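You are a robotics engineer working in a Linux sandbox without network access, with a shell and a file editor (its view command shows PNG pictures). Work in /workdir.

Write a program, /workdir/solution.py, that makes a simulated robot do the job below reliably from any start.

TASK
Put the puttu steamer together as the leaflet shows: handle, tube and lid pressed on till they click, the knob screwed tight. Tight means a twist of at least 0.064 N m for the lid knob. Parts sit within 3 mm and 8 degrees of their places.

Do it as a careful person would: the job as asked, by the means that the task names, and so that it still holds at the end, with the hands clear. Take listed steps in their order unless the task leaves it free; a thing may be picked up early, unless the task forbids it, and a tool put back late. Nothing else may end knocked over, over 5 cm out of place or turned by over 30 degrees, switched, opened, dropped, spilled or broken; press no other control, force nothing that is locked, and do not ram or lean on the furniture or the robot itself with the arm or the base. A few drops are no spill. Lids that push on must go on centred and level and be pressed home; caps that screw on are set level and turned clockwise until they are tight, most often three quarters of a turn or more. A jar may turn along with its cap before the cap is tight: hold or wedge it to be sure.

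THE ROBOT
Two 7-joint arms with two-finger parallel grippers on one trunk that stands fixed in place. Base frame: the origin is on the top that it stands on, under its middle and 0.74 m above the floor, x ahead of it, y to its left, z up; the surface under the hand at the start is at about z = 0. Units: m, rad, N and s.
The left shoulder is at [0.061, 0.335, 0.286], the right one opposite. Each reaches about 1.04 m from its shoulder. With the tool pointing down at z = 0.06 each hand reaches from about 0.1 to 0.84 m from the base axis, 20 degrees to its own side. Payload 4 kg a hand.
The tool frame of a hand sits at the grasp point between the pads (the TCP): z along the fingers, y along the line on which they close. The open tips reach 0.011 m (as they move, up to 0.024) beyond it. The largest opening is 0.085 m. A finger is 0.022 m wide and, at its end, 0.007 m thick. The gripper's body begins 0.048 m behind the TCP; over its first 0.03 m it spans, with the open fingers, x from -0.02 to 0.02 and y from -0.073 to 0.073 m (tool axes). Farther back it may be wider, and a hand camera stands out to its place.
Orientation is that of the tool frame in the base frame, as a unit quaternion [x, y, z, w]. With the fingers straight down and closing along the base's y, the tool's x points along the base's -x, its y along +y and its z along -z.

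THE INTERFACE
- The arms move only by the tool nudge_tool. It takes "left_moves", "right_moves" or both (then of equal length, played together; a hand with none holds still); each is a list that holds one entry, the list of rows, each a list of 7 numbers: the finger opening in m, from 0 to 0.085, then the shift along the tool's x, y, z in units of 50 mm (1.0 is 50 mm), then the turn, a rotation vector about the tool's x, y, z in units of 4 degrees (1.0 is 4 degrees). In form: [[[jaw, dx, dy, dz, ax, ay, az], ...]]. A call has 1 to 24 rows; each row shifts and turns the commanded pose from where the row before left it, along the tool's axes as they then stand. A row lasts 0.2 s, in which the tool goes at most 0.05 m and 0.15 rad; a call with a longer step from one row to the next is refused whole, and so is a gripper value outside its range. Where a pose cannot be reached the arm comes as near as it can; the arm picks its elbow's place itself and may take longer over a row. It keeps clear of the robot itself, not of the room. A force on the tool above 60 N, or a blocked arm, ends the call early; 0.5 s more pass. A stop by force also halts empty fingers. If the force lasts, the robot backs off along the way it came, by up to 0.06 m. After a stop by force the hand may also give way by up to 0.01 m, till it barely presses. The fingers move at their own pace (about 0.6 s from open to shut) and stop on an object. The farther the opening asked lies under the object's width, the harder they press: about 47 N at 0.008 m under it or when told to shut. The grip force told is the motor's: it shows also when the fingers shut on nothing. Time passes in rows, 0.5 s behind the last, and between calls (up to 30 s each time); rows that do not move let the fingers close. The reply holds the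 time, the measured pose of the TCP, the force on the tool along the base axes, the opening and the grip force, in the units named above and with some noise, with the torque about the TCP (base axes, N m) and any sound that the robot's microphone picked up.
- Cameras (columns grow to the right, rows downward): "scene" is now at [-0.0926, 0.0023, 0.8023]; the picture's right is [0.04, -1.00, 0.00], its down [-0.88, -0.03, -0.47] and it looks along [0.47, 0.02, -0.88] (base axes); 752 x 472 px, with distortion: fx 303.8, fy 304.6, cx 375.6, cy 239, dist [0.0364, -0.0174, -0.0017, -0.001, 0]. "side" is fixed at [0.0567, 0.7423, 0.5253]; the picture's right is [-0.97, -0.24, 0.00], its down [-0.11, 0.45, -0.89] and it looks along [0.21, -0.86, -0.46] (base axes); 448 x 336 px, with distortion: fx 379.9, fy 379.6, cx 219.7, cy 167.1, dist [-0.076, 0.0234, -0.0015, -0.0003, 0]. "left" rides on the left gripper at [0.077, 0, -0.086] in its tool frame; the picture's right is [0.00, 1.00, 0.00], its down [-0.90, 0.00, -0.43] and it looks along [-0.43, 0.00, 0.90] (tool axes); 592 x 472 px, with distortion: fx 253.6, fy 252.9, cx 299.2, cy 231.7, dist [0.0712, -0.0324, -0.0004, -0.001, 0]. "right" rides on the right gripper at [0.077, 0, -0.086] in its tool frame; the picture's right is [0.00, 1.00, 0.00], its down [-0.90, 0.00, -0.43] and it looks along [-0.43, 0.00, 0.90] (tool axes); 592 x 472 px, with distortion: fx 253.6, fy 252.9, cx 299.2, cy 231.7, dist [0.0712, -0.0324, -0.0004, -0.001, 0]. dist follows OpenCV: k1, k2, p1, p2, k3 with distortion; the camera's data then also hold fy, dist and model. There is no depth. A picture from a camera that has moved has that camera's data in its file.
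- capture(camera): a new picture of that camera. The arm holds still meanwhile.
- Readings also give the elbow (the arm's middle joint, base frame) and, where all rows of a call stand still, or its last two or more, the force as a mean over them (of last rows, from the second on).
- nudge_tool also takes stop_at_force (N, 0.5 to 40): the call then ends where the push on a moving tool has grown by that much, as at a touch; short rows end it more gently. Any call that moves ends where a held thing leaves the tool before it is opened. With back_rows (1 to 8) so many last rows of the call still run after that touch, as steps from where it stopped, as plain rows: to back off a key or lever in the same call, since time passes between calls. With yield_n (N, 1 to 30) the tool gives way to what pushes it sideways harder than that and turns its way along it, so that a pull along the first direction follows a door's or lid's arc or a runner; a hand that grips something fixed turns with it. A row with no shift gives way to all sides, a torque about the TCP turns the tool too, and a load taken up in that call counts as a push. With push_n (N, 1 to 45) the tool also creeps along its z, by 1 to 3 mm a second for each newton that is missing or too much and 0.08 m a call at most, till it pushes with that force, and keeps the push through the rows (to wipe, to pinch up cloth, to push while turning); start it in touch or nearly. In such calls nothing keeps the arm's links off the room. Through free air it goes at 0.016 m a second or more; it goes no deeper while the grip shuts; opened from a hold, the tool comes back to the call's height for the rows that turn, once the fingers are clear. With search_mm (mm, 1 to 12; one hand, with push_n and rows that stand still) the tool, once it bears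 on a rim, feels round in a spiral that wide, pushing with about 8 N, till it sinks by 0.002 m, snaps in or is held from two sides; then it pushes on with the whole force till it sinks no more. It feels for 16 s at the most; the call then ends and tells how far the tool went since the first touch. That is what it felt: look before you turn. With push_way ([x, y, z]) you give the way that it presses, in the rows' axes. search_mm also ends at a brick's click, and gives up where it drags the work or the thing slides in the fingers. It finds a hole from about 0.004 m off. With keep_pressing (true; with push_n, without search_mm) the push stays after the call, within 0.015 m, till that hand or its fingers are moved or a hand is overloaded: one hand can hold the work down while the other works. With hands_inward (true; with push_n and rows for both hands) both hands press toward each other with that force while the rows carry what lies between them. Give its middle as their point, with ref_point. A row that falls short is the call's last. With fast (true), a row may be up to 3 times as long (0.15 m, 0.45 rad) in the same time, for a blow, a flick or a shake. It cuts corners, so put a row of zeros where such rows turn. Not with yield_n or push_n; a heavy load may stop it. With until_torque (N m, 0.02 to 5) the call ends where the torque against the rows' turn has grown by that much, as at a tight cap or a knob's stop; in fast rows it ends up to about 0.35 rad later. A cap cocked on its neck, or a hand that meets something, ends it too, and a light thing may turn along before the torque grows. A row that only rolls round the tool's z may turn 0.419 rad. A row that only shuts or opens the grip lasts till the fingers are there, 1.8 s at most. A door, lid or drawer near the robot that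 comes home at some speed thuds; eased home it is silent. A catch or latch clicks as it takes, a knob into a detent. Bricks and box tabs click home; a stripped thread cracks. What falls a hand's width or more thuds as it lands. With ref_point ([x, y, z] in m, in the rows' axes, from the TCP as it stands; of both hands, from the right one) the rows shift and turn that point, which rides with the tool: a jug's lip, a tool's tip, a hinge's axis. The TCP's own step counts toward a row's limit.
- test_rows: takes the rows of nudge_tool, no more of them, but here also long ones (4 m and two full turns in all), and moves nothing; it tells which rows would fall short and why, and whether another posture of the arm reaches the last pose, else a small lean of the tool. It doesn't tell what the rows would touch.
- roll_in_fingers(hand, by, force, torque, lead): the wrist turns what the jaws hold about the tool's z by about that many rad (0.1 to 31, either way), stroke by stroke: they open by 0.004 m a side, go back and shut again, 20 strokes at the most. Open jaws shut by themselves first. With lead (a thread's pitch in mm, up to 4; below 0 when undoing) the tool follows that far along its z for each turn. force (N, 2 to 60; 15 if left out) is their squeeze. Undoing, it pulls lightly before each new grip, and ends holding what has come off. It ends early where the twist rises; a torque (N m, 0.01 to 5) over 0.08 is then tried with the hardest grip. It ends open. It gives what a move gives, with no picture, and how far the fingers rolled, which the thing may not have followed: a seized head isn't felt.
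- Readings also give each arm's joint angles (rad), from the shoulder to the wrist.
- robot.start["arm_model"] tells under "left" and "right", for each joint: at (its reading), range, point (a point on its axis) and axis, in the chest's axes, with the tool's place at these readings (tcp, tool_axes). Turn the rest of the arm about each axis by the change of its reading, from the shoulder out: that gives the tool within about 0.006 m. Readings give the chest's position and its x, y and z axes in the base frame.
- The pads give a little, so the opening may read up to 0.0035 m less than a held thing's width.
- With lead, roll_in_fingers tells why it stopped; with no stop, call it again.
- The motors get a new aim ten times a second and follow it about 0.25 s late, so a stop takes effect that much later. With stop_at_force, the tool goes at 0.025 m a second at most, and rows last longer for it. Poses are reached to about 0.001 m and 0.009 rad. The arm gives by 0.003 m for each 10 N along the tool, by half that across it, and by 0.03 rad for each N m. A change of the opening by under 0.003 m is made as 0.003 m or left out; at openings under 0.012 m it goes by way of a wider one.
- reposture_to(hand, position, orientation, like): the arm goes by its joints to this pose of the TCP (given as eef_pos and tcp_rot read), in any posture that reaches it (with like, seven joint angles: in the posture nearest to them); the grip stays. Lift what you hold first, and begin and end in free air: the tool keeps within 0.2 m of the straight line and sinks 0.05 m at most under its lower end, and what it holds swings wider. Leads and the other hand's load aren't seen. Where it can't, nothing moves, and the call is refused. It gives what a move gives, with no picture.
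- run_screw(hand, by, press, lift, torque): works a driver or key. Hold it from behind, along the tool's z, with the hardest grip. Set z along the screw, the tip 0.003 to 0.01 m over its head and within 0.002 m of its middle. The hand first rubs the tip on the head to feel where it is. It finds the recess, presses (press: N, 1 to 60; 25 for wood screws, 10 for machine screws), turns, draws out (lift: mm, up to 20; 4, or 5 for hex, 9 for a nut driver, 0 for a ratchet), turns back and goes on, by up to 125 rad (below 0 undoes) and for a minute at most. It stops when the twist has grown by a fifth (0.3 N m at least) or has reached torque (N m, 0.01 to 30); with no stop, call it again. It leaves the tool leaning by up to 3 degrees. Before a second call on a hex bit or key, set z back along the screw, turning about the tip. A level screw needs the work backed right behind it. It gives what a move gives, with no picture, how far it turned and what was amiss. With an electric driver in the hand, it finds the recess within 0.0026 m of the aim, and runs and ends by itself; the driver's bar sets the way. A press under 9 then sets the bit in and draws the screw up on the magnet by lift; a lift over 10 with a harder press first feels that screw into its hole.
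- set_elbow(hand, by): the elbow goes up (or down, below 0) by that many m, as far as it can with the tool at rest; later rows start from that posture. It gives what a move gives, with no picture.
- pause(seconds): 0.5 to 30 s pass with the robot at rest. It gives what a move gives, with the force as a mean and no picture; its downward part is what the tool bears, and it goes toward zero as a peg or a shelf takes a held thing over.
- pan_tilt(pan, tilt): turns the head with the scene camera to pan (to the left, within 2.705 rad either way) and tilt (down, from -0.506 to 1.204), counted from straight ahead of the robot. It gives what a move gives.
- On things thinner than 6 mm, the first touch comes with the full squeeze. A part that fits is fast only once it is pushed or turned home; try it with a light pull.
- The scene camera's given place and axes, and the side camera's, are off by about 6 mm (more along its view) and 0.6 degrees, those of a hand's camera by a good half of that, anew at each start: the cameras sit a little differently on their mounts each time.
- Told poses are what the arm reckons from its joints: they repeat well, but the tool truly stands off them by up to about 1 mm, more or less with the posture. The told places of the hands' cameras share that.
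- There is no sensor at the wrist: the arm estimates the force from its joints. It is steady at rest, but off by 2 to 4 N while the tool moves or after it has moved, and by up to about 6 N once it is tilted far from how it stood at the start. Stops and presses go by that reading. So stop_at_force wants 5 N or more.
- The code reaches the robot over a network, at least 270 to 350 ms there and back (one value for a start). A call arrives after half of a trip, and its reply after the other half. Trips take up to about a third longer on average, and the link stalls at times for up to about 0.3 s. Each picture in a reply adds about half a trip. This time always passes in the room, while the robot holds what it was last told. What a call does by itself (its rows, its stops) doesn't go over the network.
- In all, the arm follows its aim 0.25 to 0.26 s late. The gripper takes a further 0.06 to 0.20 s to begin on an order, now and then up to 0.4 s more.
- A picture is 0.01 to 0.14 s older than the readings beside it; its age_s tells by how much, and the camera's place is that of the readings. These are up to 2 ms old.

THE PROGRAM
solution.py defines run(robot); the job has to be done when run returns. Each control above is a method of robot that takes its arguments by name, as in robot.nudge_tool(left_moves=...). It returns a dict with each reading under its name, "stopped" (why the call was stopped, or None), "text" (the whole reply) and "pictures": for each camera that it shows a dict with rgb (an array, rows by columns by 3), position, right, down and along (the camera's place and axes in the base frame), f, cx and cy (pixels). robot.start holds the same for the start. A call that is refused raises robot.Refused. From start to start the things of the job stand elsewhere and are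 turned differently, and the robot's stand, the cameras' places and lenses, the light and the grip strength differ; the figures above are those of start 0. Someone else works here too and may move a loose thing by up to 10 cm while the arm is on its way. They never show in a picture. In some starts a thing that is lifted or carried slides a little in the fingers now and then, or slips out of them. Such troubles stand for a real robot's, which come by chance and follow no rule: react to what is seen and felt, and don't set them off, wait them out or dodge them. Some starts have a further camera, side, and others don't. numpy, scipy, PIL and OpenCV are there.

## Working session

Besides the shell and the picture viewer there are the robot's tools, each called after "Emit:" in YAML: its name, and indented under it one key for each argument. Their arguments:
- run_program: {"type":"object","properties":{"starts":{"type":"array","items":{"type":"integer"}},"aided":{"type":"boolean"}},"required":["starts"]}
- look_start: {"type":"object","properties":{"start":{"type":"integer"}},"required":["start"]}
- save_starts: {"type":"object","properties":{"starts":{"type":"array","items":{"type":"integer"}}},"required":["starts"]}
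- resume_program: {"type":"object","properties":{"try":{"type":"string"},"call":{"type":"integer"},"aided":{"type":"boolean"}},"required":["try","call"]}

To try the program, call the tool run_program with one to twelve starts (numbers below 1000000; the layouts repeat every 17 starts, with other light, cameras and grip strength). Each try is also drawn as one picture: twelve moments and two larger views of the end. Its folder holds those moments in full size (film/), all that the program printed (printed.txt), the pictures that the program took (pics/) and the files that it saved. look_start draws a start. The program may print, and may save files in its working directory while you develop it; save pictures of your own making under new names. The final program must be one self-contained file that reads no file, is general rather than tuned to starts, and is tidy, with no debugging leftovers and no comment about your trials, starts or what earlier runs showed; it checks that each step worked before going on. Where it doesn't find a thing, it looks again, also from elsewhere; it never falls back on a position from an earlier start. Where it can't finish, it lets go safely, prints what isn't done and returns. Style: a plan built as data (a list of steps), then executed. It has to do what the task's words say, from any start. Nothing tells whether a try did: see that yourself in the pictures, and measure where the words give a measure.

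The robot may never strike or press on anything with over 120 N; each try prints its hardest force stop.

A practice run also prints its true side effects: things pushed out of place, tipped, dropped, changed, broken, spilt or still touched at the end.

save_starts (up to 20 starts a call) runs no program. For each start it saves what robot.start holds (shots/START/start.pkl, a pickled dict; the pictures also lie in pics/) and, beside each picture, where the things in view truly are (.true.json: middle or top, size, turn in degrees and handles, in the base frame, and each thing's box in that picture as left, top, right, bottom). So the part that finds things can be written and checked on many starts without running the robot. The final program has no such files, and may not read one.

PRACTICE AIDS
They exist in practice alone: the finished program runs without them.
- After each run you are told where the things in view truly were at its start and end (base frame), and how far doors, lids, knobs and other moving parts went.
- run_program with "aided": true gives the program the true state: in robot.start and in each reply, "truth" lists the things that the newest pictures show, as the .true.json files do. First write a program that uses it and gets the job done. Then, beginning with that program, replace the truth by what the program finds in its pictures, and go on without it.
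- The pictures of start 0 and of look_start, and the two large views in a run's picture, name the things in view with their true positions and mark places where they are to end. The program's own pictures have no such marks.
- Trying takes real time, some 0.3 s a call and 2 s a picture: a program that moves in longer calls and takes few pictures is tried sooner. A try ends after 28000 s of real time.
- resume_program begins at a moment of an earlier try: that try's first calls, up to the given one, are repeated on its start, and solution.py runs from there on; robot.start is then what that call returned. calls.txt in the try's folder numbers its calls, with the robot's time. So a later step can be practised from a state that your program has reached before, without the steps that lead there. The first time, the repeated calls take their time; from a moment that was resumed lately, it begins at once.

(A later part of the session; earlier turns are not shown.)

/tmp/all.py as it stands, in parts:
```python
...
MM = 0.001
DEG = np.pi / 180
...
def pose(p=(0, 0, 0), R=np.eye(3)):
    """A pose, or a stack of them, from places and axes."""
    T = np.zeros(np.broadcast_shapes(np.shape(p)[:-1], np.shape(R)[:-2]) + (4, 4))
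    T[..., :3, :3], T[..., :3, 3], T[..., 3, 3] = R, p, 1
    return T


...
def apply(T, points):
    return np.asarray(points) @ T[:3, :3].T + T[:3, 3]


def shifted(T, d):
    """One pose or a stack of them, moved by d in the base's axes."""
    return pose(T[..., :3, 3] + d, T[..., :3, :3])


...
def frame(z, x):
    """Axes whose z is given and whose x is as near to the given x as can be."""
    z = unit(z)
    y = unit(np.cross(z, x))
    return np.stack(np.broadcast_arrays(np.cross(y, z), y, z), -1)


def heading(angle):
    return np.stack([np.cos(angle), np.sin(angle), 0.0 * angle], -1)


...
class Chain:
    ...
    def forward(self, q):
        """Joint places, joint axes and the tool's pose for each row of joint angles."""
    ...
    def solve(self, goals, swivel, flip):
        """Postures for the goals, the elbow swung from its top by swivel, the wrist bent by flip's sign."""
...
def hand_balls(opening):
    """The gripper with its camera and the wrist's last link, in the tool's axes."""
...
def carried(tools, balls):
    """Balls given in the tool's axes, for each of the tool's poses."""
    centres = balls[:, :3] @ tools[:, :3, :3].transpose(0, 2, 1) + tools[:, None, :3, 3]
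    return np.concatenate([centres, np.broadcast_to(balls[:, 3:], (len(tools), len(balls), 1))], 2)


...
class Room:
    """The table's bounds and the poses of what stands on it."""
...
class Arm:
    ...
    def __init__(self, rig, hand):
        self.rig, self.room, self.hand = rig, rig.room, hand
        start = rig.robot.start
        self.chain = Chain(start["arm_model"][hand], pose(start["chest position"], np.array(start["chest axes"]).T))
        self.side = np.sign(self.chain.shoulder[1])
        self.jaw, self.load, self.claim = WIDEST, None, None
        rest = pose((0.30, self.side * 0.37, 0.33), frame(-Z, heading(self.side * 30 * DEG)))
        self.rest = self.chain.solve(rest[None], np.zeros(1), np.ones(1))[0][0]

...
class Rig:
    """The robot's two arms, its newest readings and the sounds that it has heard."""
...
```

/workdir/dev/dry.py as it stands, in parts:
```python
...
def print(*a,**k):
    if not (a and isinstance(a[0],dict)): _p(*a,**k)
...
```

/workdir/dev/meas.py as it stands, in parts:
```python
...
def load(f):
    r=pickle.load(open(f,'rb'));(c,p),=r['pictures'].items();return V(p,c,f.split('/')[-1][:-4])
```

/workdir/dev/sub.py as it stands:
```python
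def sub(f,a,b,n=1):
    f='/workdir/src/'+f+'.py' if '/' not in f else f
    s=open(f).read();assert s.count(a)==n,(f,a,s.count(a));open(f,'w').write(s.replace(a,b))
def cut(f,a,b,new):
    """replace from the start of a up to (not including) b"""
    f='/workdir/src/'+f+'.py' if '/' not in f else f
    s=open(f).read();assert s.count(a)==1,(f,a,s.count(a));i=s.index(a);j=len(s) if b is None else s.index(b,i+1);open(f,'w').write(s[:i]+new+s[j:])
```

```bash
cd /workdir; cat src/k_look.py src/l_eyes.py src/m_hands.py
```

```text
# ---------------------------------------------------------------- going to look

def directions(tilts, count):
    """Unit vectors at these angles from the vertical (in degrees), all round."""
    return np.array([np.cos(tilt * DEG) * Z + np.sin(tilt * DEG) * heading(2 * np.pi * k / count)
                     for tilt in tilts for k in range(count if tilt else 1)])


def unlike(views, target, angle=45 * DEG, roll=0):
    """A wish for a camera that sees the target from another side than these views do, and rolled against them."""
    def wish(cameras):
        if not views:
            return 0
        aside = np.min([angle_between(cameras[:, :3, 3] - target, view.eye - target) for view in views], 0)
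        rolled = np.min([angle_between(cameras[:, 2, :3], view.pose[2, :3]) for view in views], 0)
        return 8 * np.clip(angle - aside, 0, None) + 3 * np.clip(roll - rolled, 0, None)
    return wish


class Cameras:
    """Takes pictures, and brings a hand's camera to where it sees a thing well."""

    def __init__(self, rig):
        self.rig, self.room = rig, rig.room
        self.mounts = {camera: np.eye(4) for camera in ("scene", *HANDS)}

    def snap(self, *cameras):
        self.rig.call("pause", seconds=0.5)
        return [self.view(self.rig.robot.capture(camera=camera)["pictures"][camera], camera) for camera in cameras]

    def view(self, picture, camera):
        told = (self.rig.arms[HANDS.index(camera)].tool @ LENS if camera in HANDS
                else pose(picture["position"], frame(picture["along"], picture["right"])))
        fixed = self.rig.fixed
        balls = np.vstack([fixed[fixed[:, 2] < 0.4], *(arm.balls(bulk=arm.bulk(False)) for arm in self.rig.arms)])
        return View(picture, camera, told, self.mounts, balls)

    def look(self, target, distance, tilts, wish=None, name=None, arm=None):
        """A picture of the target from about this distance, by the nearest free hand; wish rates camera poses."""
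        free = [arm for arm in self.rig.arms if arm.load is None and arm.claim is None]
        for arm in [arm] if arm else sorted(free, key=lambda arm: length(arm.chain.shoulder - target)):
            if self.aim(arm, target, distance, tilts, wish, name):
                if arm.other.claim is None and self.hidden(target, apply(arm.tool, LENS[:3, 3]), arm.other.balls(), name):
                    arm.other.park()
                return self.snap(arm.hand)[0]
        raise Trouble("no camera can get a view")

    def aim(self, arm, target, distance, tilts, wish, name):
        obstacles, rolls = arm.obstacles(), heading(np.arange(12) * 30 * DEG + 0.1)
        eyes = target + np.vstack([directions(tilts, 12) * d for d in (distance, 1.25 * distance)])
        cameras = pose(eyes[:, None], frame(target - eyes[:, None], rolls)).reshape(-1, 4, 4)
        cost = [3 * length(eye - target) / distance + 6 * self.hidden(target, eye, obstacles, name) for eye in eyes]
        cost = np.repeat(cost, len(rolls)) + (wish(cameras) if wish else 0)
        tools = cameras @ inverse(LENS)
        for group in np.array_split(np.argsort(cost, kind="stable"), 1 + len(cost) // 300):
            group = group[arm.hand_room(tools[group], arm.bulk(), obstacles) > ROOMY + 2 * MM]
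            reach = arm.reach(tools[group], obstacles=obstacles)
            best = np.argsort(reach.cost + cost[group])[:min(3, np.isfinite(reach.cost).sum())]
            if any(arm.travel(reach.q[k]) for k in best):
                return True
        return False

    def hidden(self, target, eye, balls, name):
        """The share of the target's surroundings that the robot or other things hide from the eye."""
        points = target + 15 * MM * np.array([0 * X, X, -X, Y, -Y])
        covered = screened(points, eye, balls)
        for _, shape, T in self.room.things(but=(name, "board")):
            covered |= shape.hides(apply(inverse(T), points), apply(inverse(T), eye))
        return covered.mean()

    def glance(self):
        """The scene camera's view with the arms out of the way."""
        for arm in self.rig.arms:
            arm.park()
        return self.snap("scene")

    def roam(self):
        """Views of the whole table from the hands' cameras."""
        views = []
        for arm, (x, y) in itertools.product(self.rig.arms, ((0.15, 0.12), (0.45, 0.15), (0.45, 0.48), (0.15, 0.45))):
            with contextlib.suppress(Trouble):
                views.append(self.look(np.array([x, y * arm.side, 0]), 0.36, (0, 15, 30), arm=arm))
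        return views


# ---------------------------------------------------------------- keeping track of the things

def likeness(body, finish, views, others):
    """How much what shows of a body has the colour of this finish."""
    points, values = apply(body.T, body.shape.skin(2 * MM)), []
    for view in views:
        seen = points[view.shows(points)]
        for shape, T in [(body.shape, body.T), *others]:
            seen = seen[~shape.hides(apply(inverse(T), seen + MM * unit(view.eye - seen)), apply(inverse(T), view.eye))]
        if len(seen):
            values.extend(view.sample(view.finishes[finish], view.project(seen)[None])[0])
    return np.mean(values) if values else 0.0


class Eyes(Cameras):
    """Finds the things and keeps the room's poses true to the pictures."""

    def update(self, views, names, near=None):
        """Find these things anew, the known ones only where they lie near a place and show in a view."""
        room = self.room
        for name in names:
            if name in room.mounted or any(arm.load and arm.load.name == name for arm in self.rig.arms):
                continue
            place = room.centre(name) if name in room.poses else None
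            if place is not None and (near is not None and length(place - near) > 0.2
                                      or not any(view.shows(place[None])[0] for view in views)):
                continue
            search = Search(room, name, views)
            for body in map(search.find, [None] if place is None else [place, None]):
                if body and body.likely:
                    room.poses[name] = body.T
                    break

    def find_boards(self, views):
        self.room.boards = []
        while len(self.room.boards) < 4 and (body := Search(self.room, "board", views).find()) and body.likeness > 0.4:
            self.room.boards.append(body.T)

    def calibrate(self):
        """Learn how the cameras truly sit on their mounts, from views of the pot from all sides."""
        room, views = self.room, []
        self.mounts.update({camera: np.eye(4) for camera in self.mounts})
        for arm in self.rig.arms:
            own, target = [], room.poses["pot"][:3, 3] + 0.08 * Z
            for _ in range(4):
                own.append(self.look(target, 0.2, (15, 35, 50), unlike(own, target, roll=1.2), "pot", arm))
            views += own
        overview = self.glance()
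        for reaches in ((12, 10, 8, 6, 5, 4, 3, 2, 2), (4, 3, 2, 2)):
            pot = Search(room, "pot", views).find(room.centre("pot"), 0.04)
            if pot is None:
                break
            boards = [Body(SHAPES["board"], T, UPRIGHT) for T in room.boards]
            fit([pot, *boards], overview + views, room.solids(but=("pot",)), reaches, calibrate=True)
            room.poses["pot"], room.boards = pot.T, [board.T for board in boards]
        if pot is None or not pot.plain:
            room.poses.pop("pot")
            raise Trouble("the views of the pot do not agree")
        return overview + views

    def study(self, name, place):
        """Look at a place from two sides; the views, if they plainly show the thing there or close by."""
        room, views, distance = self.room, [], 0.15 + self.room.shape(name).radius
        for _ in range(5):
            views.append(self.look(place, distance, (10, 25, 40), unlike(views, place), name))
            body = Search(room, name, views).find(place, 0.04, aloft=place[2] > 0.08 and name != "pot")
            if not (body and body.plain):
                views = views[-1:]
                body = Search(room, name, views).find()
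                if not (body and body.likely):
                    break
            place, room.poses[name] = body.centre, body.T
            if sum(length(view.eye - place) < 1.6 * distance for view in views) > (1 if body.lead > 10 else 2):
                return views
        return None

    def leads(self, name):
        """Places where a thing may be, each from a wider search than the one before."""
        room, tried = self.room, []
        if name in room.poses:
            yield room.centre(name)
        elif name in SEATS and "pot" in room.poses:
            self.inspect(name)
            if name in room.poses or name in room.mounted:
                yield room.centre(name) if name in room.poses else None
        for gather in (self.glance, self.roam):
            room.poses.pop(name, None)
            views = gather()
            for _ in range(3):
                if body := Search(room, name, views, tried).find():
                    tried.append(body.centre)
                    yield body.centre

    def locate(self, name):
        """Measure closely where a thing is, and its neighbours; the views that did it."""
        for place in self.leads(name):
            if name in self.room.mounted:
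                return []
            if views := self.study(name, place):
                if name != "pot":
                    self.update(views, [other for other in THINGS[1:] if other != name], place)
                return views
        for other in SEATS:
            self.room.poses.pop(other, None)
        raise Trouble(f"the {name} is nowhere to be seen")

    def confirm(self, name, views):
        """Check that a thing still is where it was, in the last of these views too, and measure it with them all."""
        room = self.room
        body = Body(room.shape(name), room.poses[name], UPRIGHT if name in STANDING else LOOSE)
        fit([body], views, room.solids(but=(name,)))
        if not body.plain:
            raise Trouble(f"the {name} is not where it was")
        room.poses[name] = body.T

    def gauge(self, arm, views, steamer=True):
        """Measure how the part sits in this arm's fingers, and with it the steamer."""
        room, name, tool = self.room, arm.load.name, arm.tool
        pot = [Body(room.steamer, room.poses["pot"], UPRIGHT)] if steamer else []
        others = room.solids(but=("pot",) if steamer else ())

        def guess(slide):
            pads = tool @ pose(fingertip(arm.width) * Z - 8 * MM * Z)
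            return Body(SHAPES[name], pads @ twist(slide) @ inverse(pads) @ arm.held, GRIPPED, tool[:3, :3])

        part = guess(np.zeros(6))
        fit([part, *pot], views, others)
        if not part.sure:
            slides = itertools.product((-5 * MM, 0, 5 * MM), [0], (-4 * MM, 0, 4 * MM, 8 * MM), [0], (-0.2, 0, 0.2), [0])
            part = best_fit([guess(np.array(slide)) for slide in slides], views, room.solids())
            fit([part, *pot], views, others)
        if not all(body.plain for body in (part, *pot)):
            raise Trouble(f"the {name} or the steamer is not where it was")
        arm.load = arm.load._replace(place=inverse(tool) @ part.T)
        room.poses.update(("pot", body.T) for body in pot)

    def inspect(self, name, views=()):
        """Count a part to the steamer only if views show it on its way home; tells whether they do."""
        if views and self.examine(name, views):
            return True
        target, views = self.room.seat(name, SEATS[name].entry)[:3, 3], []
        for _ in range(2):
            views.append(self.look(target, 0.2, (40, 55, 70), unlike(views, target, 60 * DEG), "pot"))
        if not self.examine(name, views) and name not in self.room.poses:
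            body = Search(self.room, name, views).find(target, 0.04, aloft=True)
            if body and body.plain:
                self.room.poses[name] = body.T
        return name in self.room.mounted

    def examine(self, name, views):
        room, seat = self.room, SEATS[name]
        room.mount(name, None)
        others, trials = room.solids(but=("pot",)), []
        for height in (None, *np.linspace(seat.home, seat.entry, min(5, 2 + int((seat.entry - seat.home) / 0.007)))):
            trials.append([Body(room.steamer, room.poses["pot"], UPRIGHT)]
                          + ([] if height is None else [Body(SHAPES[name], room.seat(name, height))]))
            fit(trials[-1], views, others)
        steamer, *found = max(trials, key=lambda bodies: sum(body.evidence for body in bodies))
        if steamer.plain:
            room.poses["pot"] = steamer.T
        for part in found:
            part.likeness = likeness(part, FINISHES[name], views, room.solids())
            (x, y, z), off = (inverse(room.seat(name, 0)) @ part.T)[:3, 3], swerve(name, part.T, room.poses["pot"])
            if part.plain and np.hypot(x, y) < 3 * MM and off < 10 * DEG and z < (seat.entry + seat.loose) / 2 + seat.give:
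                room.mount(name, pose((seat.out, 0, seat.home if z < seat.home + 2.5 * MM else z)))
            elif part.plain:
                room.poses[name] = part.T
        return name in room.mounted


# ---------------------------------------------------------------- taking, passing and setting down

Grasp = namedtuple("Grasp", "cost tool width opening")
Target = namedtuple("Target", "T lift")

SPINS = np.array([turn(Z, angle) for angle in np.arange(24) * 15 * DEG])


def spins(name):
    """The turns about a thing's own axis that make no difference to it."""
    return SPINS[:1] if name == "handle" else SPINS


@functools.cache
def grasps(name):
    """The ways to hold a thing, with the tool's pose in the thing's axes, the most wanted first."""
    found = []
    for pinch in PINCHES[name]:
        width, opening = pinch.width * MM, pinch.opening * MM
        for lean, side in itertools.product(pinch.leans, (1, -1)):
            way = rotation(pinch.closing * lean * DEG) @ pinch.way
            tool = pose(np.array(pinch.point) * MM - way * (fingertip(width) - pinch.bite * MM),
                        frame(way, side * np.cross(pinch.closing, way)))
            balls = carried(tool[None], hand_balls(opening))[0]
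            if name not in SHAPES or (SHAPES[name].distance(balls[:, :3]) - balls[:, 3]).min() > 1.5 * MM:
                found.append(Grasp(pinch.cost + min(abs(lean - pinch.leans[0]), 90) / 25 + 0.4 * tool[2, 0],
                                   tool, width, opening))
    return sorted(found, key=lambda grasp: grasp.cost)


def cheapest(options):
    return min(options, key=lambda option: option.cost, default=None)


class Hands:
    """Picks parts up, passes them from hand to hand and sets them down."""

    def __init__(self, rig, eyes):
        self.rig, self.room, self.eyes, self.arms = rig, rig.room, eyes, rig.arms

    def go(self, options):
        """Travel to the start of the first of these options that can be reached."""
        for option in options[:3]:
            if option.arm.travel(option.q, option.stages):
                return option
        raise Trouble("an arm finds no way")

    def leaves(self, arm, name, grasp, target, since=None):
        """The ways to bring a part in this grasp to its target and let go."""
        return arm.options(grasp, target.T @ spins(name) @ grasp.tool, target.lift, leaving=True, since=since)

    def choose(self, name, target):
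        """The best way to take a part so that it can go to its target, by way of the other hand if need be."""
        direct, spare = [], []
        for grasp in grasps(name):
            if direct and grasp.cost + 2.5 > cheapest(direct).cost:
                break
            for arm in self.arms:
                for take in arm.options(grasp, self.room.poses[name] @ spins(name) @ grasp.tool, 0.08, (name,))[:1]:
                    leave = cheapest(self.leaves(arm, name, grasp, target, take.q))
                    if leave:
                        direct.append(take._replace(cost=take.cost + leave.cost - grasp.cost))
                    else:
                        spare.append(take)
        passable = (take for take in sorted(spare, key=lambda take: take.cost)
                    if any(self.partners(take.arm.other, name, take.grasp, target)))
        if take := cheapest(direct) or next(passable, None):
            return take
        raise Trouble(f"no hand can get at the {name}")

    def fetch(self, name, target, views):
        """Pick a part up; the arm that holds it."""
        take = self.choose(name, target)
        arm, grasp = take.arm, take.grasp._replace(tool=inverse(self.room.poses[name]) @ take.stages[2])
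        arm.grip(grasp.opening)
        self.go([take])
        arm.move(take.stages[1])
        self.eyes.confirm(name, views + self.eyes.snap(arm.hand))
        self.close_on(arm, grasp, self.room.poses[name])
        arm.load = Load(name, inverse(arm.tool) @ self.room.poses.pop(name), grasp)
        arm.move(shifted(arm.tool, 0.03 * Z), 0.006)
        arm.withdraw()
        return arm

    def close_on(self, arm, grasp, T):
        """Bring the open fingers round a thing at this pose and shut them on it."""
        tool = T @ grasp.tool
        arm.place(backed(tool, 0.022))
        if arm.feel(tool, 0.004, 9) and gap(arm.tool, tool)[0] > 2.5 * MM:
            raise Trouble("the fingers met something on their way")
        arm.place(tool)
        arm.grip(0)
        if abs(arm.width - grasp.width) > 4 * MM:
            arm.grip(grasp.opening)
            raise Trouble("the fingers did not close on the thing as planned")

    def partners(self, taker, name, held, target):
        """The grasps with which an arm can take a part out of the other hand and bring it to its target."""
        giving = np.vstack([*carried(np.array([backed(held.tool, d) for d in (0, 0.02)]), hand_balls(held.opening)),
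                            carried(held.tool[None], hand_balls(held.width))[0]])
        for grasp in grasps(name):
            tools = spins(name) @ grasp.tool
            room = np.min([apart(carried(backed(tools, back), hand_balls(opening)), giving).min(1) for back, opening in
                           ((0, grasp.width), (0, grasp.opening), (0.02, grasp.opening))], 0)
            if room.max() > 2 * MM and self.leaves(taker, name, grasp, target):
                for k in np.argsort(-room)[:2]:
                    if room[k] > 2 * MM:
                        yield grasp._replace(tool=tools[k])

    def meeting(self, giver, grasp):
        """A posture for each arm in which the other hand faces the held part with this grasp, or None."""
        taker, fixed, opened = giver.other, self.rig.fixed, hand_balls(grasp.opening)
        places = np.array(list(itertools.product((0.28, 0.36, 0.44), (-0.15, 0, 0.15), (0.14, 0.22, 0.3, 0.38))))
        turns = frame(directions((90, 115, 140), 12)[:, None], directions((20, 70, 110, 160), 3)).reshape(-1, 3, 3)
        mine = pose(places[:, None], turns).reshape(-1, 4, 4)
        theirs = mine @ giver.load.place @ grasp.tool
        cost = 4 * mine[:, 2, 3] + sum(angle_between(tools[:, :3, 2], (0.3, -arm.side, -0.3)) ** 2
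                                       for arm, tools in ((giver, mine), (taker, theirs)))
        for group in np.array_split(np.argsort(cost)[:3000], 10):
            group = group[giver.hand_room(backed(mine[group], 0.03), giver.bulk(), fixed) > ROOMY]
            group = group[giver.hand_room(mine[group], giver.bulk(), fixed) > ROOMY]
            group = group[taker.hand_room(backed(theirs[group], 0.07), opened, fixed) > ROOMY]
            giving = giver.reach(mine[group], [backed(mine[group], 0.05)], fixed)
            taking = taker.reach(backed(theirs[group], 0.07), [theirs[group]], fixed)
            total = giving.cost + taking.cost + cost[group]
            for k in np.argsort(total)[:np.isfinite(total).sum()]:
                links = taker.sweep(taking.q[k], [theirs[group[k]]], opened[-20:])
                if apart(links, giver.balls(giving.q[k])).min() > ROOMY:
                    return giving.q[k], taking.q[k]
        return None

    def hand_over(self, giver, target):
        """Pass the held part to the other hand, which holds it in a better way; that hand's arm."""
        taker, name = giver.other, giver.load.name
        held = giver.load.grasp._replace(tool=inverse(giver.load.place))
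        plans = ((grasp, self.meeting(giver, grasp)) for grasp in self.partners(taker, name, held, target))
        grasp, postures = next((plan for plan in itertools.islice(plans, 6) if plan[1]), (None, None))
        if grasp is None or not giver.travel(postures[0]):
            raise Trouble(f"the hands cannot meet to pass the {name}")
        giver.claim = giver.balls()
        taker.grip(grasp.opening)
        if not taker.travel(postures[1]):
            raise Trouble(f"the hands cannot meet to pass the {name}")
        self.eyes.gauge(giver, self.eyes.snap(*HANDS), steamer=False)
        taker.move(backed(giver.held @ grasp.tool, 0.04))
        self.eyes.gauge(giver, self.eyes.snap(*HANDS), steamer=False)
        self.close_on(taker, grasp, giver.held)
        taker.load = Load(name, inverse(taker.tool) @ giver.held, grasp)
        giver.release(held.opening)
        giver.withdraw()
        return taker

    def bring(self, arm, target):
        """Carry the held part to above its target; the option by which it goes on."""
        for _ in range(2):
            grasp = arm.load.grasp._replace(tool=inverse(arm.load.place))
            if options := self.leaves(arm, arm.load.name, grasp, target):
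                return self.go(options)
            arm = self.hand_over(arm, target)
        raise Trouble(f"the {arm.load.name} cannot be brought to its place")

    def free_spot(self, name, arm):
        """A target where a part can stand on the bare table, away from everything and on this arm's side."""
        places = np.array(list(itertools.product(np.arange(0.25, 0.5, 0.02), np.arange(-0.5, 0.5, 0.02), [0])))
        room = np.min([shape.distance(apply(inverse(T), places + 5 * MM * Z)) - (0.07 if other != "board" else 0)
                       for other, shape, T in self.room.things(but=(name,))], 0)
        room = np.minimum(room, np.minimum(places[:, 1] - self.room.right, self.room.left - places[:, 1]) - 0.08)
        merit = np.minimum(room, 0.06) - 0.05 * length(places - (0.4, 0.42 * arm.side, 0))
        return Target(pose(places[merit.argmax()] + 3 * MM * Z), 0.08)

    def set_down(self, arm, target):
        """Stand the held part on the table and let go."""
        option = self.bring(arm, target)
        arm, name = option.arm, option.arm.load.name
        arm.place(shifted(option.stages[1], 0.01 * Z))
        arm.feel(shifted(option.stages[1], -0.012 * Z))
        self.room.poses[name] = arm.held
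        arm.release(option.grasp.opening)
        arm.withdraw()
```

```bash
cd /workdir; cat src/n_job.py src/o_plan.py dev/dry.py dev/mock.py dev/data.py dev/gather.py dev/build.sh dev/worlds.py
```

```text
# ---------------------------------------------------------------- the job's steps

class Job:
    """The steps of putting the steamer together; each checks its own result and raises Trouble otherwise."""

    FORCES = (12, 20, 28, 36, 45)
    TWIST = 0.1

    def __init__(self, robot):
        self.room = Room()
        self.rig = Rig(robot, self.room)
        self.eyes = Eyes(self.rig)
        self.hands = Hands(self.rig, self.eyes)
        self.first_views = [self.eyes.view(robot.start["pictures"][hand], hand) for hand in HANDS]
        self.clicked, self.calibrated = set(), False

    holder = property(lambda self: next((arm for arm in self.rig.arms if arm.load), None))

    def survey(self):
        """Measure the table and find the large things on it."""
        self.rig.call("pan_tilt", pan=0.0, tilt=1.1)
        views = self.eyes.snap("scene") + self.first_views if self.first_views else self.eyes.glance()
        self.first_views = []
        measure_table(self.room, views[0])
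        self.eyes.update(views, ("leaflet", "pot", "tube"))
        self.eyes.find_boards(views)
        if not {"leaflet", "pot"} <= set(self.room.poses):
            raise Trouble("the pot or the leaflet does not show")

    def calibrate(self):
        if "pot" not in self.room.poses:
            self.survey()
        views = self.eyes.calibrate()
        self.calibrated = True
        measure_table(self.room, views[0])
        self.eyes.find_boards(views)
        self.eyes.update(views, [name for name in THINGS if name != "pot"])

    def put_on(self, name):
        """Fetch a part and slide it onto its seat."""
        room, seat = self.room, SEATS[name]
        views = [] if self.holder or name in room.mounted else self.eyes.locate(name)
        if name in room.mounted:
            return
        target = Target(room.seat(name, seat.loose + 3 * MM), seat.entry - seat.loose + 0.04)
        option = self.hands.bring(self.holder or self.hands.fetch(name, target, views), target)
        arm = option.arm
        arm.claim = arm.sweep(arm.q, option.stages, np.vstack([arm.bulk(), hand_balls(option.grasp.opening)]))
        mouth = room.seat(name, seat.entry + 0.01)[:3, 3]
        views = self.eyes.snap(arm.hand)
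        views.append(self.eyes.look(mouth, 0.18, (55, 70, 80), unlike(views, mouth, 70 * DEG), "pot", arm.other))
        self.eyes.gauge(arm, views)
        self.slide_on(arm)
        if name in ("tube", "lid"):
            self.push_till_click(arm, name)
        room.mount(name, inverse(room.poses["pot"]) @ arm.held)
        arm.release(option.grasp.opening)
        arm.withdraw()
        if not self.eyes.inspect(name, self.eyes.snap(*HANDS)):
            self.clicked.discard(name)
            raise Trouble(f"the {name} did not stay on")

    def over_seat(self, arm, height):
        """The tool's pose that holds its part upright on the line of its seat, at this height."""
        T = self.room.seat(arm.load.name, height)
        if arm.load.name in ROUND:
            T[:3, :3] = swing(arm.held[:3, 2], Z) @ arm.held[:3, :3]
        return T @ inverse(arm.load.place)

    def align(self, arm):
        """Hold the part just over its seat, as both hands' cameras see it."""
        for clearance in (12 * MM, 4 * MM, 4 * MM, 4 * MM):
            height = SEATS[arm.load.name].entry + clearance
            if gap(arm.tool, self.over_seat(arm, height))[1] > 15 * DEG:
                raise Trouble(f"the {arm.load.name} has turned in the fingers")
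            arm.place(self.over_seat(arm, height))
            self.eyes.gauge(arm, self.eyes.snap(*HANDS))
            miss = untwist(inverse(arm.held) @ self.over_seat(arm, height) @ arm.load.place)
            if clearance < 5 * MM and length(miss[:2]) < 0.5 * MM and length(miss[3:]) < 1.5 * DEG:
                return

    def slide_on(self, arm):
        """Lower the held part onto its seat; where it meets the rim, lift it and aim again, then feel for the way."""
        name, seat = arm.load.name, SEATS[arm.load.name]
        engaged = max(seat.entry - 5 * MM, seat.loose)
        for attempt in range(3):
            self.align(arm)
            arm.feel(self.over_seat(arm, engaged), force=5)
            if attempt and name != "handle" and arm.held[2, 3] > (seat.entry + engaged) / 2 + seat.give:
                arm.push(9, search_mm=3)
            self.eyes.gauge(arm, self.eyes.snap(*HANDS))
            x, y, z = (inverse(self.room.seat(name, 0)) @ arm.held)[:3, 3]
            if np.hypot(x, y) < 2 * MM and z < (seat.entry + engaged) / 2 + seat.give:
                break
            arm.move(shifted(arm.tool, 0.014 * Z))
        else:
            raise Trouble(f"the {name} does not go on")
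        if engaged > seat.loose + 5 * MM:
            arm.feel(shifted(arm.tool, (seat.loose + 3 * MM - arm.held[2, 3]) * Z), 0.003, 8)
        if engaged > seat.loose:
            arm.feel(shifted(arm.tool, (seat.loose - arm.held[2, 3] - (name != "handle") * 3 * MM) * Z))

    def push_till_click(self, arm, name):
        heard = len(self.rig.sounds)
        for force in self.FORCES:
            arm.push(force)
            if any("snap" in sound or "click" in sound for sound in self.rig.sounds[heard:]):
                self.clicked.add(name)
                return

    def press_home(self, name):
        """Press a part down with the fingertips: the ring till it lies on its ledge, the others till they click."""
        self.put_on(name)
        room, seat, press = self.room, SEATS[name], PRESSES[name]
        if name in self.clicked:
            return
        grasp = Grasp(0, pose((press.top + fingertip(press.opening)) * Z, frame(-Z, X)), press.opening, press.opening)
        tools = room.poses["pot"] @ room.mounted[name] @ pose(3 * MM * Z) @ SPINS @ grasp.tool
        with self.working(grasp, tools, "neck" if name == "handle" else None) as arm:
            above = room.poses["pot"] @ room.mounted[name]
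            tool = pose(above[:3, 3] + grasp.tool[:3, 3], frame(-Z, arm.tool[:3, 0]))
            arm.place(shifted(tool, 0.012 * Z))
            if name == "ring":
                arm.feel(shifted(tool, (seat.home - above[2, 3] - 0.012) * Z), 0.002, 28)
            else:
                arm.feel(shifted(tool, -0.006 * Z))
                self.push_till_click(arm, name)
            arm.ease()
            arm.grip(press.opening + 0.01)
        if not self.eyes.inspect(name) or room.mounted[name][2, 3] > seat.home + MM:
            self.clicked.discard(name)
            raise Trouble(f"the {name} is not home")
        if name != "ring" and name not in self.clicked:
            raise Trouble(f"the {name} has not clicked")

    def screw_tight(self, name):
        """Turn the knob on its stud till the twist rises, while the other hand holds the steamer."""
        self.put_on(name)
        room, grasp = self.room, grasps(name)[0]
        tools = room.poses["pot"] @ room.mounted[name] @ SPINS @ grasp.tool
        tight = False
        with self.working(grasp, tools, "stack", rolling=True) as arm:
            self.hands.close_on(arm, grasp, pose((room.poses["pot"] @ room.mounted[name])[:3, 3],
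                                                 frame(Z, arm.tool[:3, :3] @ grasp.tool[0, :3])))
            for _ in range(4):
                reply = self.rig.call("roll_in_fingers", hand=arm.hand, by=20, force=15, torque=self.TWIST, lead=1.0)
                print({k: v for k, v in reply.items() if not k.startswith(("left_", "right_", "chest", "head", "text", "truth"))})
                if reply["fingers rolled"] < 12:
                    tight = True
                    break
            arm.grip(grasp.opening)
        if not self.eyes.inspect(name) or room.mounted[name][2, 3] > SEATS[name].home + MM or not tight:
            raise Trouble(f"the {name} is not tight")

    @contextlib.contextmanager
    def working(self, grasp, tools, hold, rolling=False):
        """Bring a hand over one of these poses on the steamer, which the other hand may hold meanwhile."""
        work, steady = self.share_out(grasp, tools, hold, rolling)
        try:
            if steady:
                self.steady(steady, pressing=hold == "neck")
            work.arm.grip(grasp.opening)
            self.hands.go([work]).arm.move(work.stages[1])
            self.eyes.confirm("pot", self.eyes.snap(work.arm.hand))
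            yield work.arm
        finally:
            work.arm.withdraw()
            if steady and steady.arm.claim is not None:
                steady.arm.release(steady.grasp.opening)
                steady.arm.withdraw()

    def share_out(self, grasp, tools, hold, rolling):
        """The best option for the working hand and, if the steamer is to be held, one that suits it for the other."""
        pairs, opened = [], hand_balls(grasp.opening)
        for arm in self.rig.arms:
            for work in arm.options(grasp, tools, 0.05, ("pot",) if rolling else ())[:12:3]:
                arm.claim = arm.sweep(work.q, work.stages, opened)
                if rolling:
                    arm.claim = np.vstack([arm.claim, *carried(tools[::2], opened)])
                holds = (arm.other.options(way, self.room.poses["pot"] @ SPINS @ way.tool, 0, ("pot",))
                         for way in grasps(hold))
                steady = next(filter(None, holds), [None])[0] if hold else None
                arm.claim = None
                if steady or not hold:
                    pairs.append((work.cost + (steady.cost if hold else 0), work, steady))
        if not pairs:
            raise Trouble("the hands cannot get at the steamer")
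        return min(pairs, key=lambda pair: pair[0])[1:]

    def steady(self, option, pressing):
        """Take hold of the steamer, and press it onto the table if asked."""
        arm, grasp = option.arm, option.grasp._replace(tool=inverse(self.room.poses["pot"]) @ option.stages[2])
        arm.grip(grasp.opening)
        self.hands.go([option])
        arm.claim = arm.sweep(arm.q, option.stages, hand_balls(grasp.opening))
        arm.move(option.stages[1])
        self.eyes.confirm("pot", self.eyes.snap(arm.hand))
        self.hands.close_on(arm, grasp, self.room.poses["pot"])
        if pressing:
            arm.push(40, keep_pressing=True)

    def recover(self):
        """Get the hands into free air and see where the steamer now stands."""
        for arm in self.rig.arms:
            arm.withdraw()
        if self.calibrated:
            self.eyes.locate("pot")

    def clear_hands(self):
        if arm := self.holder:
            self.hands.set_down(arm, self.hands.free_spot(arm.load.name, arm))
        for arm in self.rig.arms:
            arm.withdraw()
            arm.park()


# ---------------------------------------------------------------- the plan

Step = namedtuple("Step", "text action arguments", defaults=((),))

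PLAN = [
    Step("survey the table", Job.survey),
    Step("calibrate the cameras", Job.calibrate),
    Step("set the handle on its tab", Job.put_on, ("handle",)),
    Step("press the handle on till it clicks", Job.press_home, ("handle",)),
    Step("set the gasket on the neck", Job.put_on, ("ring",)),
    Step("push the gasket down onto its ledge", Job.press_home, ("ring",)),
    Step("lay the steam disc on the neck", Job.put_on, ("disc",)),
    Step("set the tube over the neck", Job.put_on, ("tube",)),
    Step("press the tube on till it clicks", Job.press_home, ("tube",)),
    Step("slide the sleeve onto the tube", Job.put_on, ("sleeve",)),
    Step("set the lid on the tube", Job.put_on, ("lid",)),
    Step("press the lid on till it clicks", Job.press_home, ("lid",)),
    Step("set the knob on its stud", Job.put_on, ("knob",)),
    Step("screw the knob tight", Job.screw_tight, ("knob",)),
    Step("take the hands clear", Job.clear_hands),
]
ATTEMPTS = 8


def carry_out(job, step):
    """Try a step till its own checks pass; tells whether they did."""
    for attempt in range(ATTEMPTS):
        try:
            if attempt:
                job.recover()
            step.action(job, *step.arguments)
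            return True
        except (Trouble, job.rig.robot.Refused) as trouble:
            print(f"{step.text}: {trouble}")
    return False


def run(robot):
    job = Job(robot)
    for number, step in enumerate(PLAN):
        if not carry_out(job, step):
            carry_out(job, PLAN[-1])
            print("Not done:", "; ".join(step.text for step in PLAN[number:-1] or PLAN[-1:]))
            return
    print("The steamer is put together.")
"""Offline run of the whole plan with perfect eyes and a kinematic robot."""
exec(open('/workdir/dev/data.py').read())
import mock
W=pickle.load(open('/workdir/dev/worlds.pkl','rb'))
class M(mock.Mock):
    want=0
    def pause(m,seconds): m.r['time_s']+=seconds;return dict(m.r)
    def capture(m,camera): m.pics+=1;return {'pictures':{camera:m.start['pictures'][camera]}}
    def nudge_tool(m,**k):
        try: r=super().nudge_tool(**k)
        except AssertionError: return dict(m.r,**{'out of reach':1})
        for h in HANDS:
            if h+'_moves' in k and k[h+'_moves'][0][-1][0]==0: r[h+'_gripper_width']=m.r[h+'_gripper_width']=m.want.get(h,0)
            elif h+'_moves' in k and m.shut.get(h): m.want[h]=0
            if h+'_moves' in k: m.shut[h]=k[h+'_moves'][0][-1][0]==0
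            if m.C[h].slack(np.array(m.r[h+'_joint angles']))<0: print('   LIMIT',h,np.array(m.r[h+'_joint angles']))
        r['heard']='snap' if 'push_n' in k else None
        return r
    def roll_in_fingers(m,**k): return dict(m.r,**{'fingers rolled':3})
def fakeview(self,picture,camera):
    T=self.rig.arms[HANDS.index(camera)].tool@LENS if camera in HANDS else np.eye(4)
    return types.SimpleNamespace(pose=T,eye=T[:3,3])
Cameras.view=fakeview
def measure_table(room,view): room.back,room.right,room.left=world['table']
def update(self,views,names=(),near=None):
    if near is None: self.room.poses.update({k:world['poses'][k] for k in names if k not in self.room.mounted})
Eyes.update=update
def find_boards(self,views): self.room.boards=world['boards']
Eyes.find_boards=find_boards
def calibrate(self):
    for arm in self.rig.arms:
        own,target=[],self.room.poses['pot'][:3,3]+0.08*Z
        for _ in range(4): own.append(self.look(target,0.2,(15,35,50),unlike(own,target,roll=1.2),'pot',arm))
    return self.glance()
Eyes.calibrate=calibrate
def study(self,name,place):
    views=[]
    for _ in range(2): views.append(self.look(place,0.15+self.room.shape(name).radius,(10,25,40),unlike(views,place),name))
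    return views
Eyes.study=study;Eyes.confirm=lambda *a:None;Eyes.gauge=lambda *a,**k:None
def examine(self,name,views):
    s=SEATS[name];self.room.mount(name,pose((s.out,0,s.home if name in seen else s.loose)));seen.add(name);return True
Eyes.examine=examine
_c=Hands.close_on
def close_on(self,arm,grasp,T):
    self.rig.robot.want[arm.hand]=grasp.width;tool=T@grasp.tool
    log.append(f'{arm.hand[0]}:w{grasp.width*1e3:.0f} lean{angle_between(grasp.tool[:3,2],-Z)/DEG:.0f} tilt{angle_between(tool[:3,2],-Z)/DEG:.0f}');_c(self,arm,grasp,T);self.rig.robot.want[arm.hand]=grasp.width
Hands.close_on=close_on
_p=print
def print(*a,**k):
    if not (a and isinstance(a[0],dict)): _p(*a,**k)
ATTEMPTS=2
for n in map(int,sys.argv[1:]):
    world=W[n];seen=set();m=M(types.SimpleNamespace(**globals()),n);m.want={};m.shut={};m.pics=0;job=Job(m);log=[];t00=time.process_time()
    for step in PLAN:
        t0=time.process_time();ok=carry_out(job,step)
        if step.arguments: log.append(f'[{step.arguments[0]} {time.process_time()-t0:.0f}s]')
        if not ok: log.append('FAILED');break
    print(n,' '.join(log),f"| calls {m.calls} pics {m.pics} sim {m.r['time_s']:.0f} cpu {time.process_time()-t00:.0f}",flush=True)
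import pickle,json,glob,copy,sys
import numpy as np
class Refused(Exception): pass
class Mock:
    Refused=Refused
    def __init__(m,s,n):
        m.s=s;m.start=pickle.load(open(f'/workdir/shots/{n}/start.pkl','rb'));m.r=dict(m.start);del m.r['pictures']
        m.start['truth']=truth(n);m.calls=0
        m.C={h:s.Chain(m.start['arm_model'][h],s.pose(m.start['chest position'],np.array(m.start['chest axes']).T)) for h in s.HANDS}
    def setq(m,h,q):
        T=m.C[h].forward(q[None])[2][0];m.r[h+'_joint angles']=list(q);m.r[h+'_eef_pos']=list(T[:3,3]);m.r[h+'_tcp_rot']=list(m.s.Rotation.from_matrix(T[:3,:3]).as_quat())
    def T(m,h): return m.s.pose(m.r[h+'_eef_pos'],m.s.Rotation.from_quat(m.r[h+'_tcp_rot']).as_matrix())
    def reposture_to(m,hand,position,orientation,like):
        m.calls+=1;m.r['time_s']+=1+abs(np.array(like)-m.r[hand+'_joint angles']).max()/0.35;m.setq(hand,np.array(like));return dict(m.r)
    def nudge_tool(m,**k):
        m.calls+=1
        for h in m.s.HANDS:
            for row in k.get(h+'_moves',[[]])[0]:
                T=m.T(h)@m.s.twist(np.r_[np.array(row[1:4])*0.05,np.array(row[4:])*4*np.pi/180])
                q,ok=m.C[h].settle(np.array([m.r[h+'_joint angles']]),T[None],8);assert ok[0];m.setq(h,q[0]);m.r[h+'_gripper_width']=row[0];m.r['time_s']+=0.2
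        return dict(m.r)
    def pan_tilt(m,pan,tilt): return dict(m.r)
    def capture(m,camera):
        p=dict(m.start['pictures'][camera])
        if camera!='scene':
            C=m.T(camera)@m.s.LENS;p.update(position=C[:3,3],right=C[:3,0],down=C[:3,1],along=C[:3,2])
        return {'pictures':{camera:p},'truth':m.start['truth']}
def truth(n):
    out=[]
    for f in sorted(glob.glob(f'/workdir/shots/{n}/pics/*.true.json')):
        for t in json.load(open(f))['things']:
            if not any(t['name']==o['name'] and np.allclose(t['centre'],o['centre']) for o in out): out.append(t)
    return out
if __name__=='__main__':
    import os;sys.path.insert(0,'/workdir');import solution as s
    os.makedirs('/tmp/mock',exist_ok=True);os.chdir('/tmp/mock')
    for n in sys.argv[1:]:
        m=Mock(s,int(n));s.run(m);print('calls',m.calls)
import sys,glob,pickle,json,time,types
src=''.join(open(f).read() for f in sorted(glob.glob('/workdir/src/*.py')))
open('/tmp/all.py','w').write(src);exec(compile(src,'/tmp/all.py','exec'))
sys.path.insert(0,'/workdir/dev');from sheet import sheet,label
np.set_printoptions(precision=2,suppress=True,linewidth=200)
KEY={'pot':'puttu pot','handle':'pot handle','ring':'gasket ring','disc':'steam disc','tube':'puttu tube','sleeve':'wooden grip sleeve','lid':'tube lid','knob':'lid knob','leaflet':'puttu steamer leaflet'}
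class Data:
    def __init__(d,folder,pat='[0-9]*.pkl'):
        d.n=int(folder.split('start')[-1]);d.start=pickle.load(open(f'/workdir/shots/{d.n%17}/start.pkl','rb'))
        d.room=Room();d.rig=Rig(types.SimpleNamespace(start=d.start),d.room);d.eyes=Eyes(d.rig);d.views=[]
        for f in sorted(glob.glob(f'{folder}/{pat}')):
            r=pickle.load(open(f,'rb'));d.rig.readings.update(r['state']);
            (c,p),=r['pictures'].items();v=d.eyes.view(p,c);v.rgb=p['rgb'];v.tag=r.get('tag');v.name=f"{d.n}/{f.split('/')[-1][:-4]}";v.state=r['state']
            v.truth={k:t for t in r.get('truth',[]) for k,n in KEY.items() if n==t['name']};v.boards=[t for t in r.get('truth',[]) if 'board' in t['name']]
            v.tool=None if c=='scene' else d.rig.arms[HANDS.index(c)].tool
            d.views.append(v)
    def tagged(d,*tags): return [v for v in d.views if v.tag in tags]
def draw(v,bodies,size=220,others=(),centre=None,half=None,gamma=0.8):
    pts=[]
    for b in bodies:
        e=b.edges(v,others)
        if len(e.points): pts.append(v.project(apply(b.T,e.points)))
    uv=np.vstack(pts) if pts else np.array([[299.,232]])
    c=(uv.min(0)+uv.max(0))/2 if centre is None else centre;h=max(np.ptp(uv,axis=0))/2+10 if half is None else half;k=size/2/h
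    im=cv2.warpAffine(v.rgb,np.array([[k,0,size/2-k*c[0]],[0,k,size/2-k*c[1]]]),(size,size),flags=cv2.INTER_CUBIC);im=(255*(im/255)**gamma).astype(np.uint8)
    for p,col in zip(pts,[(0,255,0),(255,0,255),(0,255,255)]*5):
        for u in p: cv2.circle(im,tuple(np.round(((u-c)*k+size/2)*16).astype(int)),10,col,-1,cv2.LINE_AA,4)
    return label(im,v.name)
def pot_truth(t):
    yaw=t['yaw']*DEG;return pose(np.array(t['centre'])*(1,1,0)-0.0115*heading(yaw))@turn(Z,yaw)
def calibrated(folder):
    d=Data(folder)
    for v in d.views:
        if v.tool is not None: v.told=v.tool@LENS
    b=Body(SHAPES['pot'],pot_truth(d.views[0].truth['pot']),UPRIGHT);fit([b],d.tagged('pot','survey','scene'),reaches=(12,10,8,6,5,4,3,2,2),calibrate=True);d.pot=b.T
    return d
def truth_guesses(name,t):
    c=np.array(t['centre']);tilt=t['tilt']*DEG;yaw=t['yaw']*DEG
    if name=='handle': Rs=[rotation(heading(a)*tilt)@rotation(Z*yaw) for a in (np.arange(8)*45*DEG if tilt>2*DEG else [0])]
    else: Rs=[rotation(heading(a)*tilt) for a in (np.arange(18)*20*DEG if 2*DEG<tilt<178*DEG else [0])]
    return [pose(c-R@SHAPES[name].centre,R) for R in Rs]

import pickle, time
from PIL import Image
KEY={'pot':'puttu pot','handle':'pot handle','ring':'gasket ring','disc':'steam disc','tube':'puttu tube','sleeve':'wooden grip sleeve','lid':'tube lid','knob':'lid knob'}
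def rough(room,truth):
    for t in truth:
        c=np.array(t['centre']);yaw=t['yaw']*DEG
        if 'leaflet' in t['name']:
            yaw+=90*DEG;room.poses['leaflet']=pose(c*(1,1,0)-heading(yaw)*0.0965)@turn(Z,yaw)
        elif 'board' in t['name']:
            T=pose(c*(1,1,0))@turn(Z,yaw+90*DEG)
            if not any(gap(T,B)[0]<0.02 for B in room.boards): room.boards.append(T)
        else:
            n=[k for k,v in KEY.items() if v==t['name']][0]
            R=turn(Z,yaw)@turn(X,t['tilt']*DEG);room.poses[n]=pose(c-R[:3,:3]@SHAPES[n].centre,R[:3,:3])
def run(robot):
    np.set_printoptions(precision=2,suppress=True,linewidth=200)
    room=Room();rig=Rig(robot,room);eyes=Eyes(rig);rough(room,robot.start['truth']);count=[0];tag=['']
    class Spy:
        Refused=robot.Refused;start=robot.start
        def __getattr__(s,n): return getattr(robot,n)
        def capture(s,camera):
            r=robot.capture(camera=camera);r['state']={k:v for k,v in rig.readings.items() if k not in('pictures','truth')};r['tag']=tag[0]
            pickle.dump(r,open(f'{count[0]:02d}_{tag[0]}_{camera}.pkl','wb'));count[0]+=1
            print(count[0],tag[0],camera,rig.readings['time_s'],f'cpu {time.process_time():.1f}');return r
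    rig.robot=Spy()
    rig.call('pan_tilt',pan=0.0,tilt=1.1);tag[0]='scene';eyes.snap('scene')
    def tryit(f):
        try: return f()
        except Trouble as e: print('TROUBLE',tag[0],e)
    for arm in rig.arms:
        tag[0]='survey'
        for target,tilts in (((0.33,0.2*arm.side,0),(0,15)),((0.24,0.33*arm.side,0),(15,30))):
            tryit(lambda:eyes.look(arm,np.array(target),0.38,tilts,lambda c:4*np.abs(c[:,1,3]-0.2*arm.side),'pot'))
    for arm in rig.arms: arm.park()
    tag[0]='scene';eyes.snap('scene')
    for arm in rig.arms:
        tag[0]='pot';views=[];target=room.poses['pot'][:3,3]+0.08*Z
        for k in range(4):
            def wish(c):
                return unlike(views,target)(c)+(3*np.clip(1.2-np.min([angle_between(c[:,2,:3],v.pose[2,:3]) for v in views],0),0,None) if views else 0)
            v=tryit(lambda:eyes.look(arm,target,0.2,(15,35,50),wish,'pot'))
            if v: views.append(v)
        for n in KEY:
            target=apply(room.poses[n],SHAPES[n].centre)
            if n=='pot' or target[1]*arm.side<0: continue
            tag[0]=n;views=[]
            for k in range(2):
                v=tryit(lambda:eyes.look(arm,target,0.18,(10,25,40),unlike(views,target),n))
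                if v: views.append(v)
        arm.park()
#!/bin/bash
# usage: dev/build.sh [extra files appended]
cd /workdir; cat src/*.py "$@" > solution.py
exec(open('/workdir/dev/data.py').read())
import mock
L=pickle.load(open('/workdir/dev/labels.pkl','rb'));W={}
for n in range(17):
    st=pickle.load(open(f'/workdir/shots/{n}/start.pkl','rb'));room=Room();rig=Rig(types.SimpleNamespace(start=st),room);eyes=Eyes(rig)
    tr=mock.truth(n);T={k:t for t in tr for k,nm in KEY.items() if nm==t['name']}
    views=[eyes.view(st['pictures'][c],c) for c in ('scene','left','right')]
    measure_table(room,views[0]);w={'table':(room.back,room.right,room.left)}
    w['boards']=[pose(np.array(t['centre'])*(1,1,0))@turn(Z,t['yaw']*DEG) for t in tr if 'board' in t['name']]
    t=T['leaflet'];yaw=(t['yaw']+90)*DEG;P={'leaflet':pose(np.array(t['centre'])*(1,1,0)-heading(yaw)*0.0965)@turn(Z,yaw),'pot':pot_truth(T['pot'])}
    for name in list(KEY)[1:-1]:
        best=None
        for G in truth_guesses(name,T[name]):
            b=Body(SHAPES[name],G,np.array([6*MM]*3+[0.01]*3));fit([b],views);b.G=G
            if best is None or b.evidence>best.evidence: best=b
        P[name]=best.G
        if n in L and name in L[n] and 2<T[name]['tilt']<178 and length(apply(L[n][name],SHAPES[name].centre)-T[name]['centre'])<0.004:
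            R=L[n][name][:3,:3];P[name]=pose(T[name]['centre']-R@SHAPES[name].centre,R)
    w['poses']=P;W[n]=w;print(n,np.array(w['table']),len(w['boards']))
pickle.dump(W,open('/workdir/dev/worlds.pkl','wb'))
```

```bash
cd /workdir; export OMP_NUM_THREADS=1 OPENBLAS_NUM_THREADS=1; PYTHONPATH=dev python - <<'E'
from sub import *
sub('g_arm','''rest = pose((0.30, self.side * 0.37, 0.33), frame(-Z, heading(self.side * 30 * DEG)))''','''rest = pose((0.40, self.side * 0.37, 0.53), frame((0.8, 0, -0.6), X))''')
sub('m_hands','''            balls = carried(tool[None], hand_balls(opening))[0]
''','''            if way[2] < -0.5:
                lowest = apply(tool, hand_balls(width)[:, :3])[:, 2].min()
                tool = shifted(tool, max(0, 2.3 * MM - lowest) * Z)
            balls = carried(tool[None], hand_balls(opening))[0]
''')
E
cat > /tmp/t.py <<'E'
exec(open('/workdir/dev/data.py').read())
st=pickle.load(open(f'/workdir/shots/0/start.pkl','rb'));room=Room();rig=Rig(types.SimpleNamespace(start=st),room)
for a in rig.arms:
    print(a.q,a.rest);j,_,t=a.chain.forward(a.rest[None]);print(j[0,[3,5]],t[0])
    for x in (X,-X):
        T=pose((0.40, a.side * 0.37, 0.53), frame((0.8, 0, -0.6), x));print(a.chain.solve(T[None],np.zeros(1),np.ones(1)))
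E
python /tmp/t.py
```

```text
[ 0.15  0.09 -0.46  1.54  0.04  1.52  2.53] [-0.41 -0.51  0.01  1.88 -0.41  0.93  0.51]
[[-0.13  0.25  0.65]
 [ 0.15  0.37  0.72]] [[ 0.6   0.    0.8   0.4 ]
 [ 0.   -1.   -0.    0.37]
 [ 0.8  -0.   -0.6   0.53]
 [ 0.    0.    0.    1.  ]]
(array([[-0.41, -0.51,  0.01,  1.88, -0.41,  0.93,  0.51]]), array([ True]))
(array([[-0.41, -0.51,  0.  ,  1.88, -0.41,  0.93, -2.63]]), array([ True]))
[-0.26  0.28 -0.83  1.57  0.21  1.38  2.54] [-0.41 -0.52  0.01  1.88 -0.41  0.93  0.51]
[[-0.13 -0.25  0.65]
 [ 0.15 -0.37  0.72]] [[ 0.6   0.    0.8   0.4 ]
 [-0.   -1.   -0.   -0.37]
 [ 0.8  -0.   -0.6   0.53]
 [ 0.    0.    0.    1.  ]]
(array([[-0.41, -0.52,  0.01,  1.88, -0.41,  0.93,  0.51]]), array([ True]))
(array([[-0.41, -0.52,  0.01,  1.88, -0.41,  0.93, -2.63]]), array([ True]))
```

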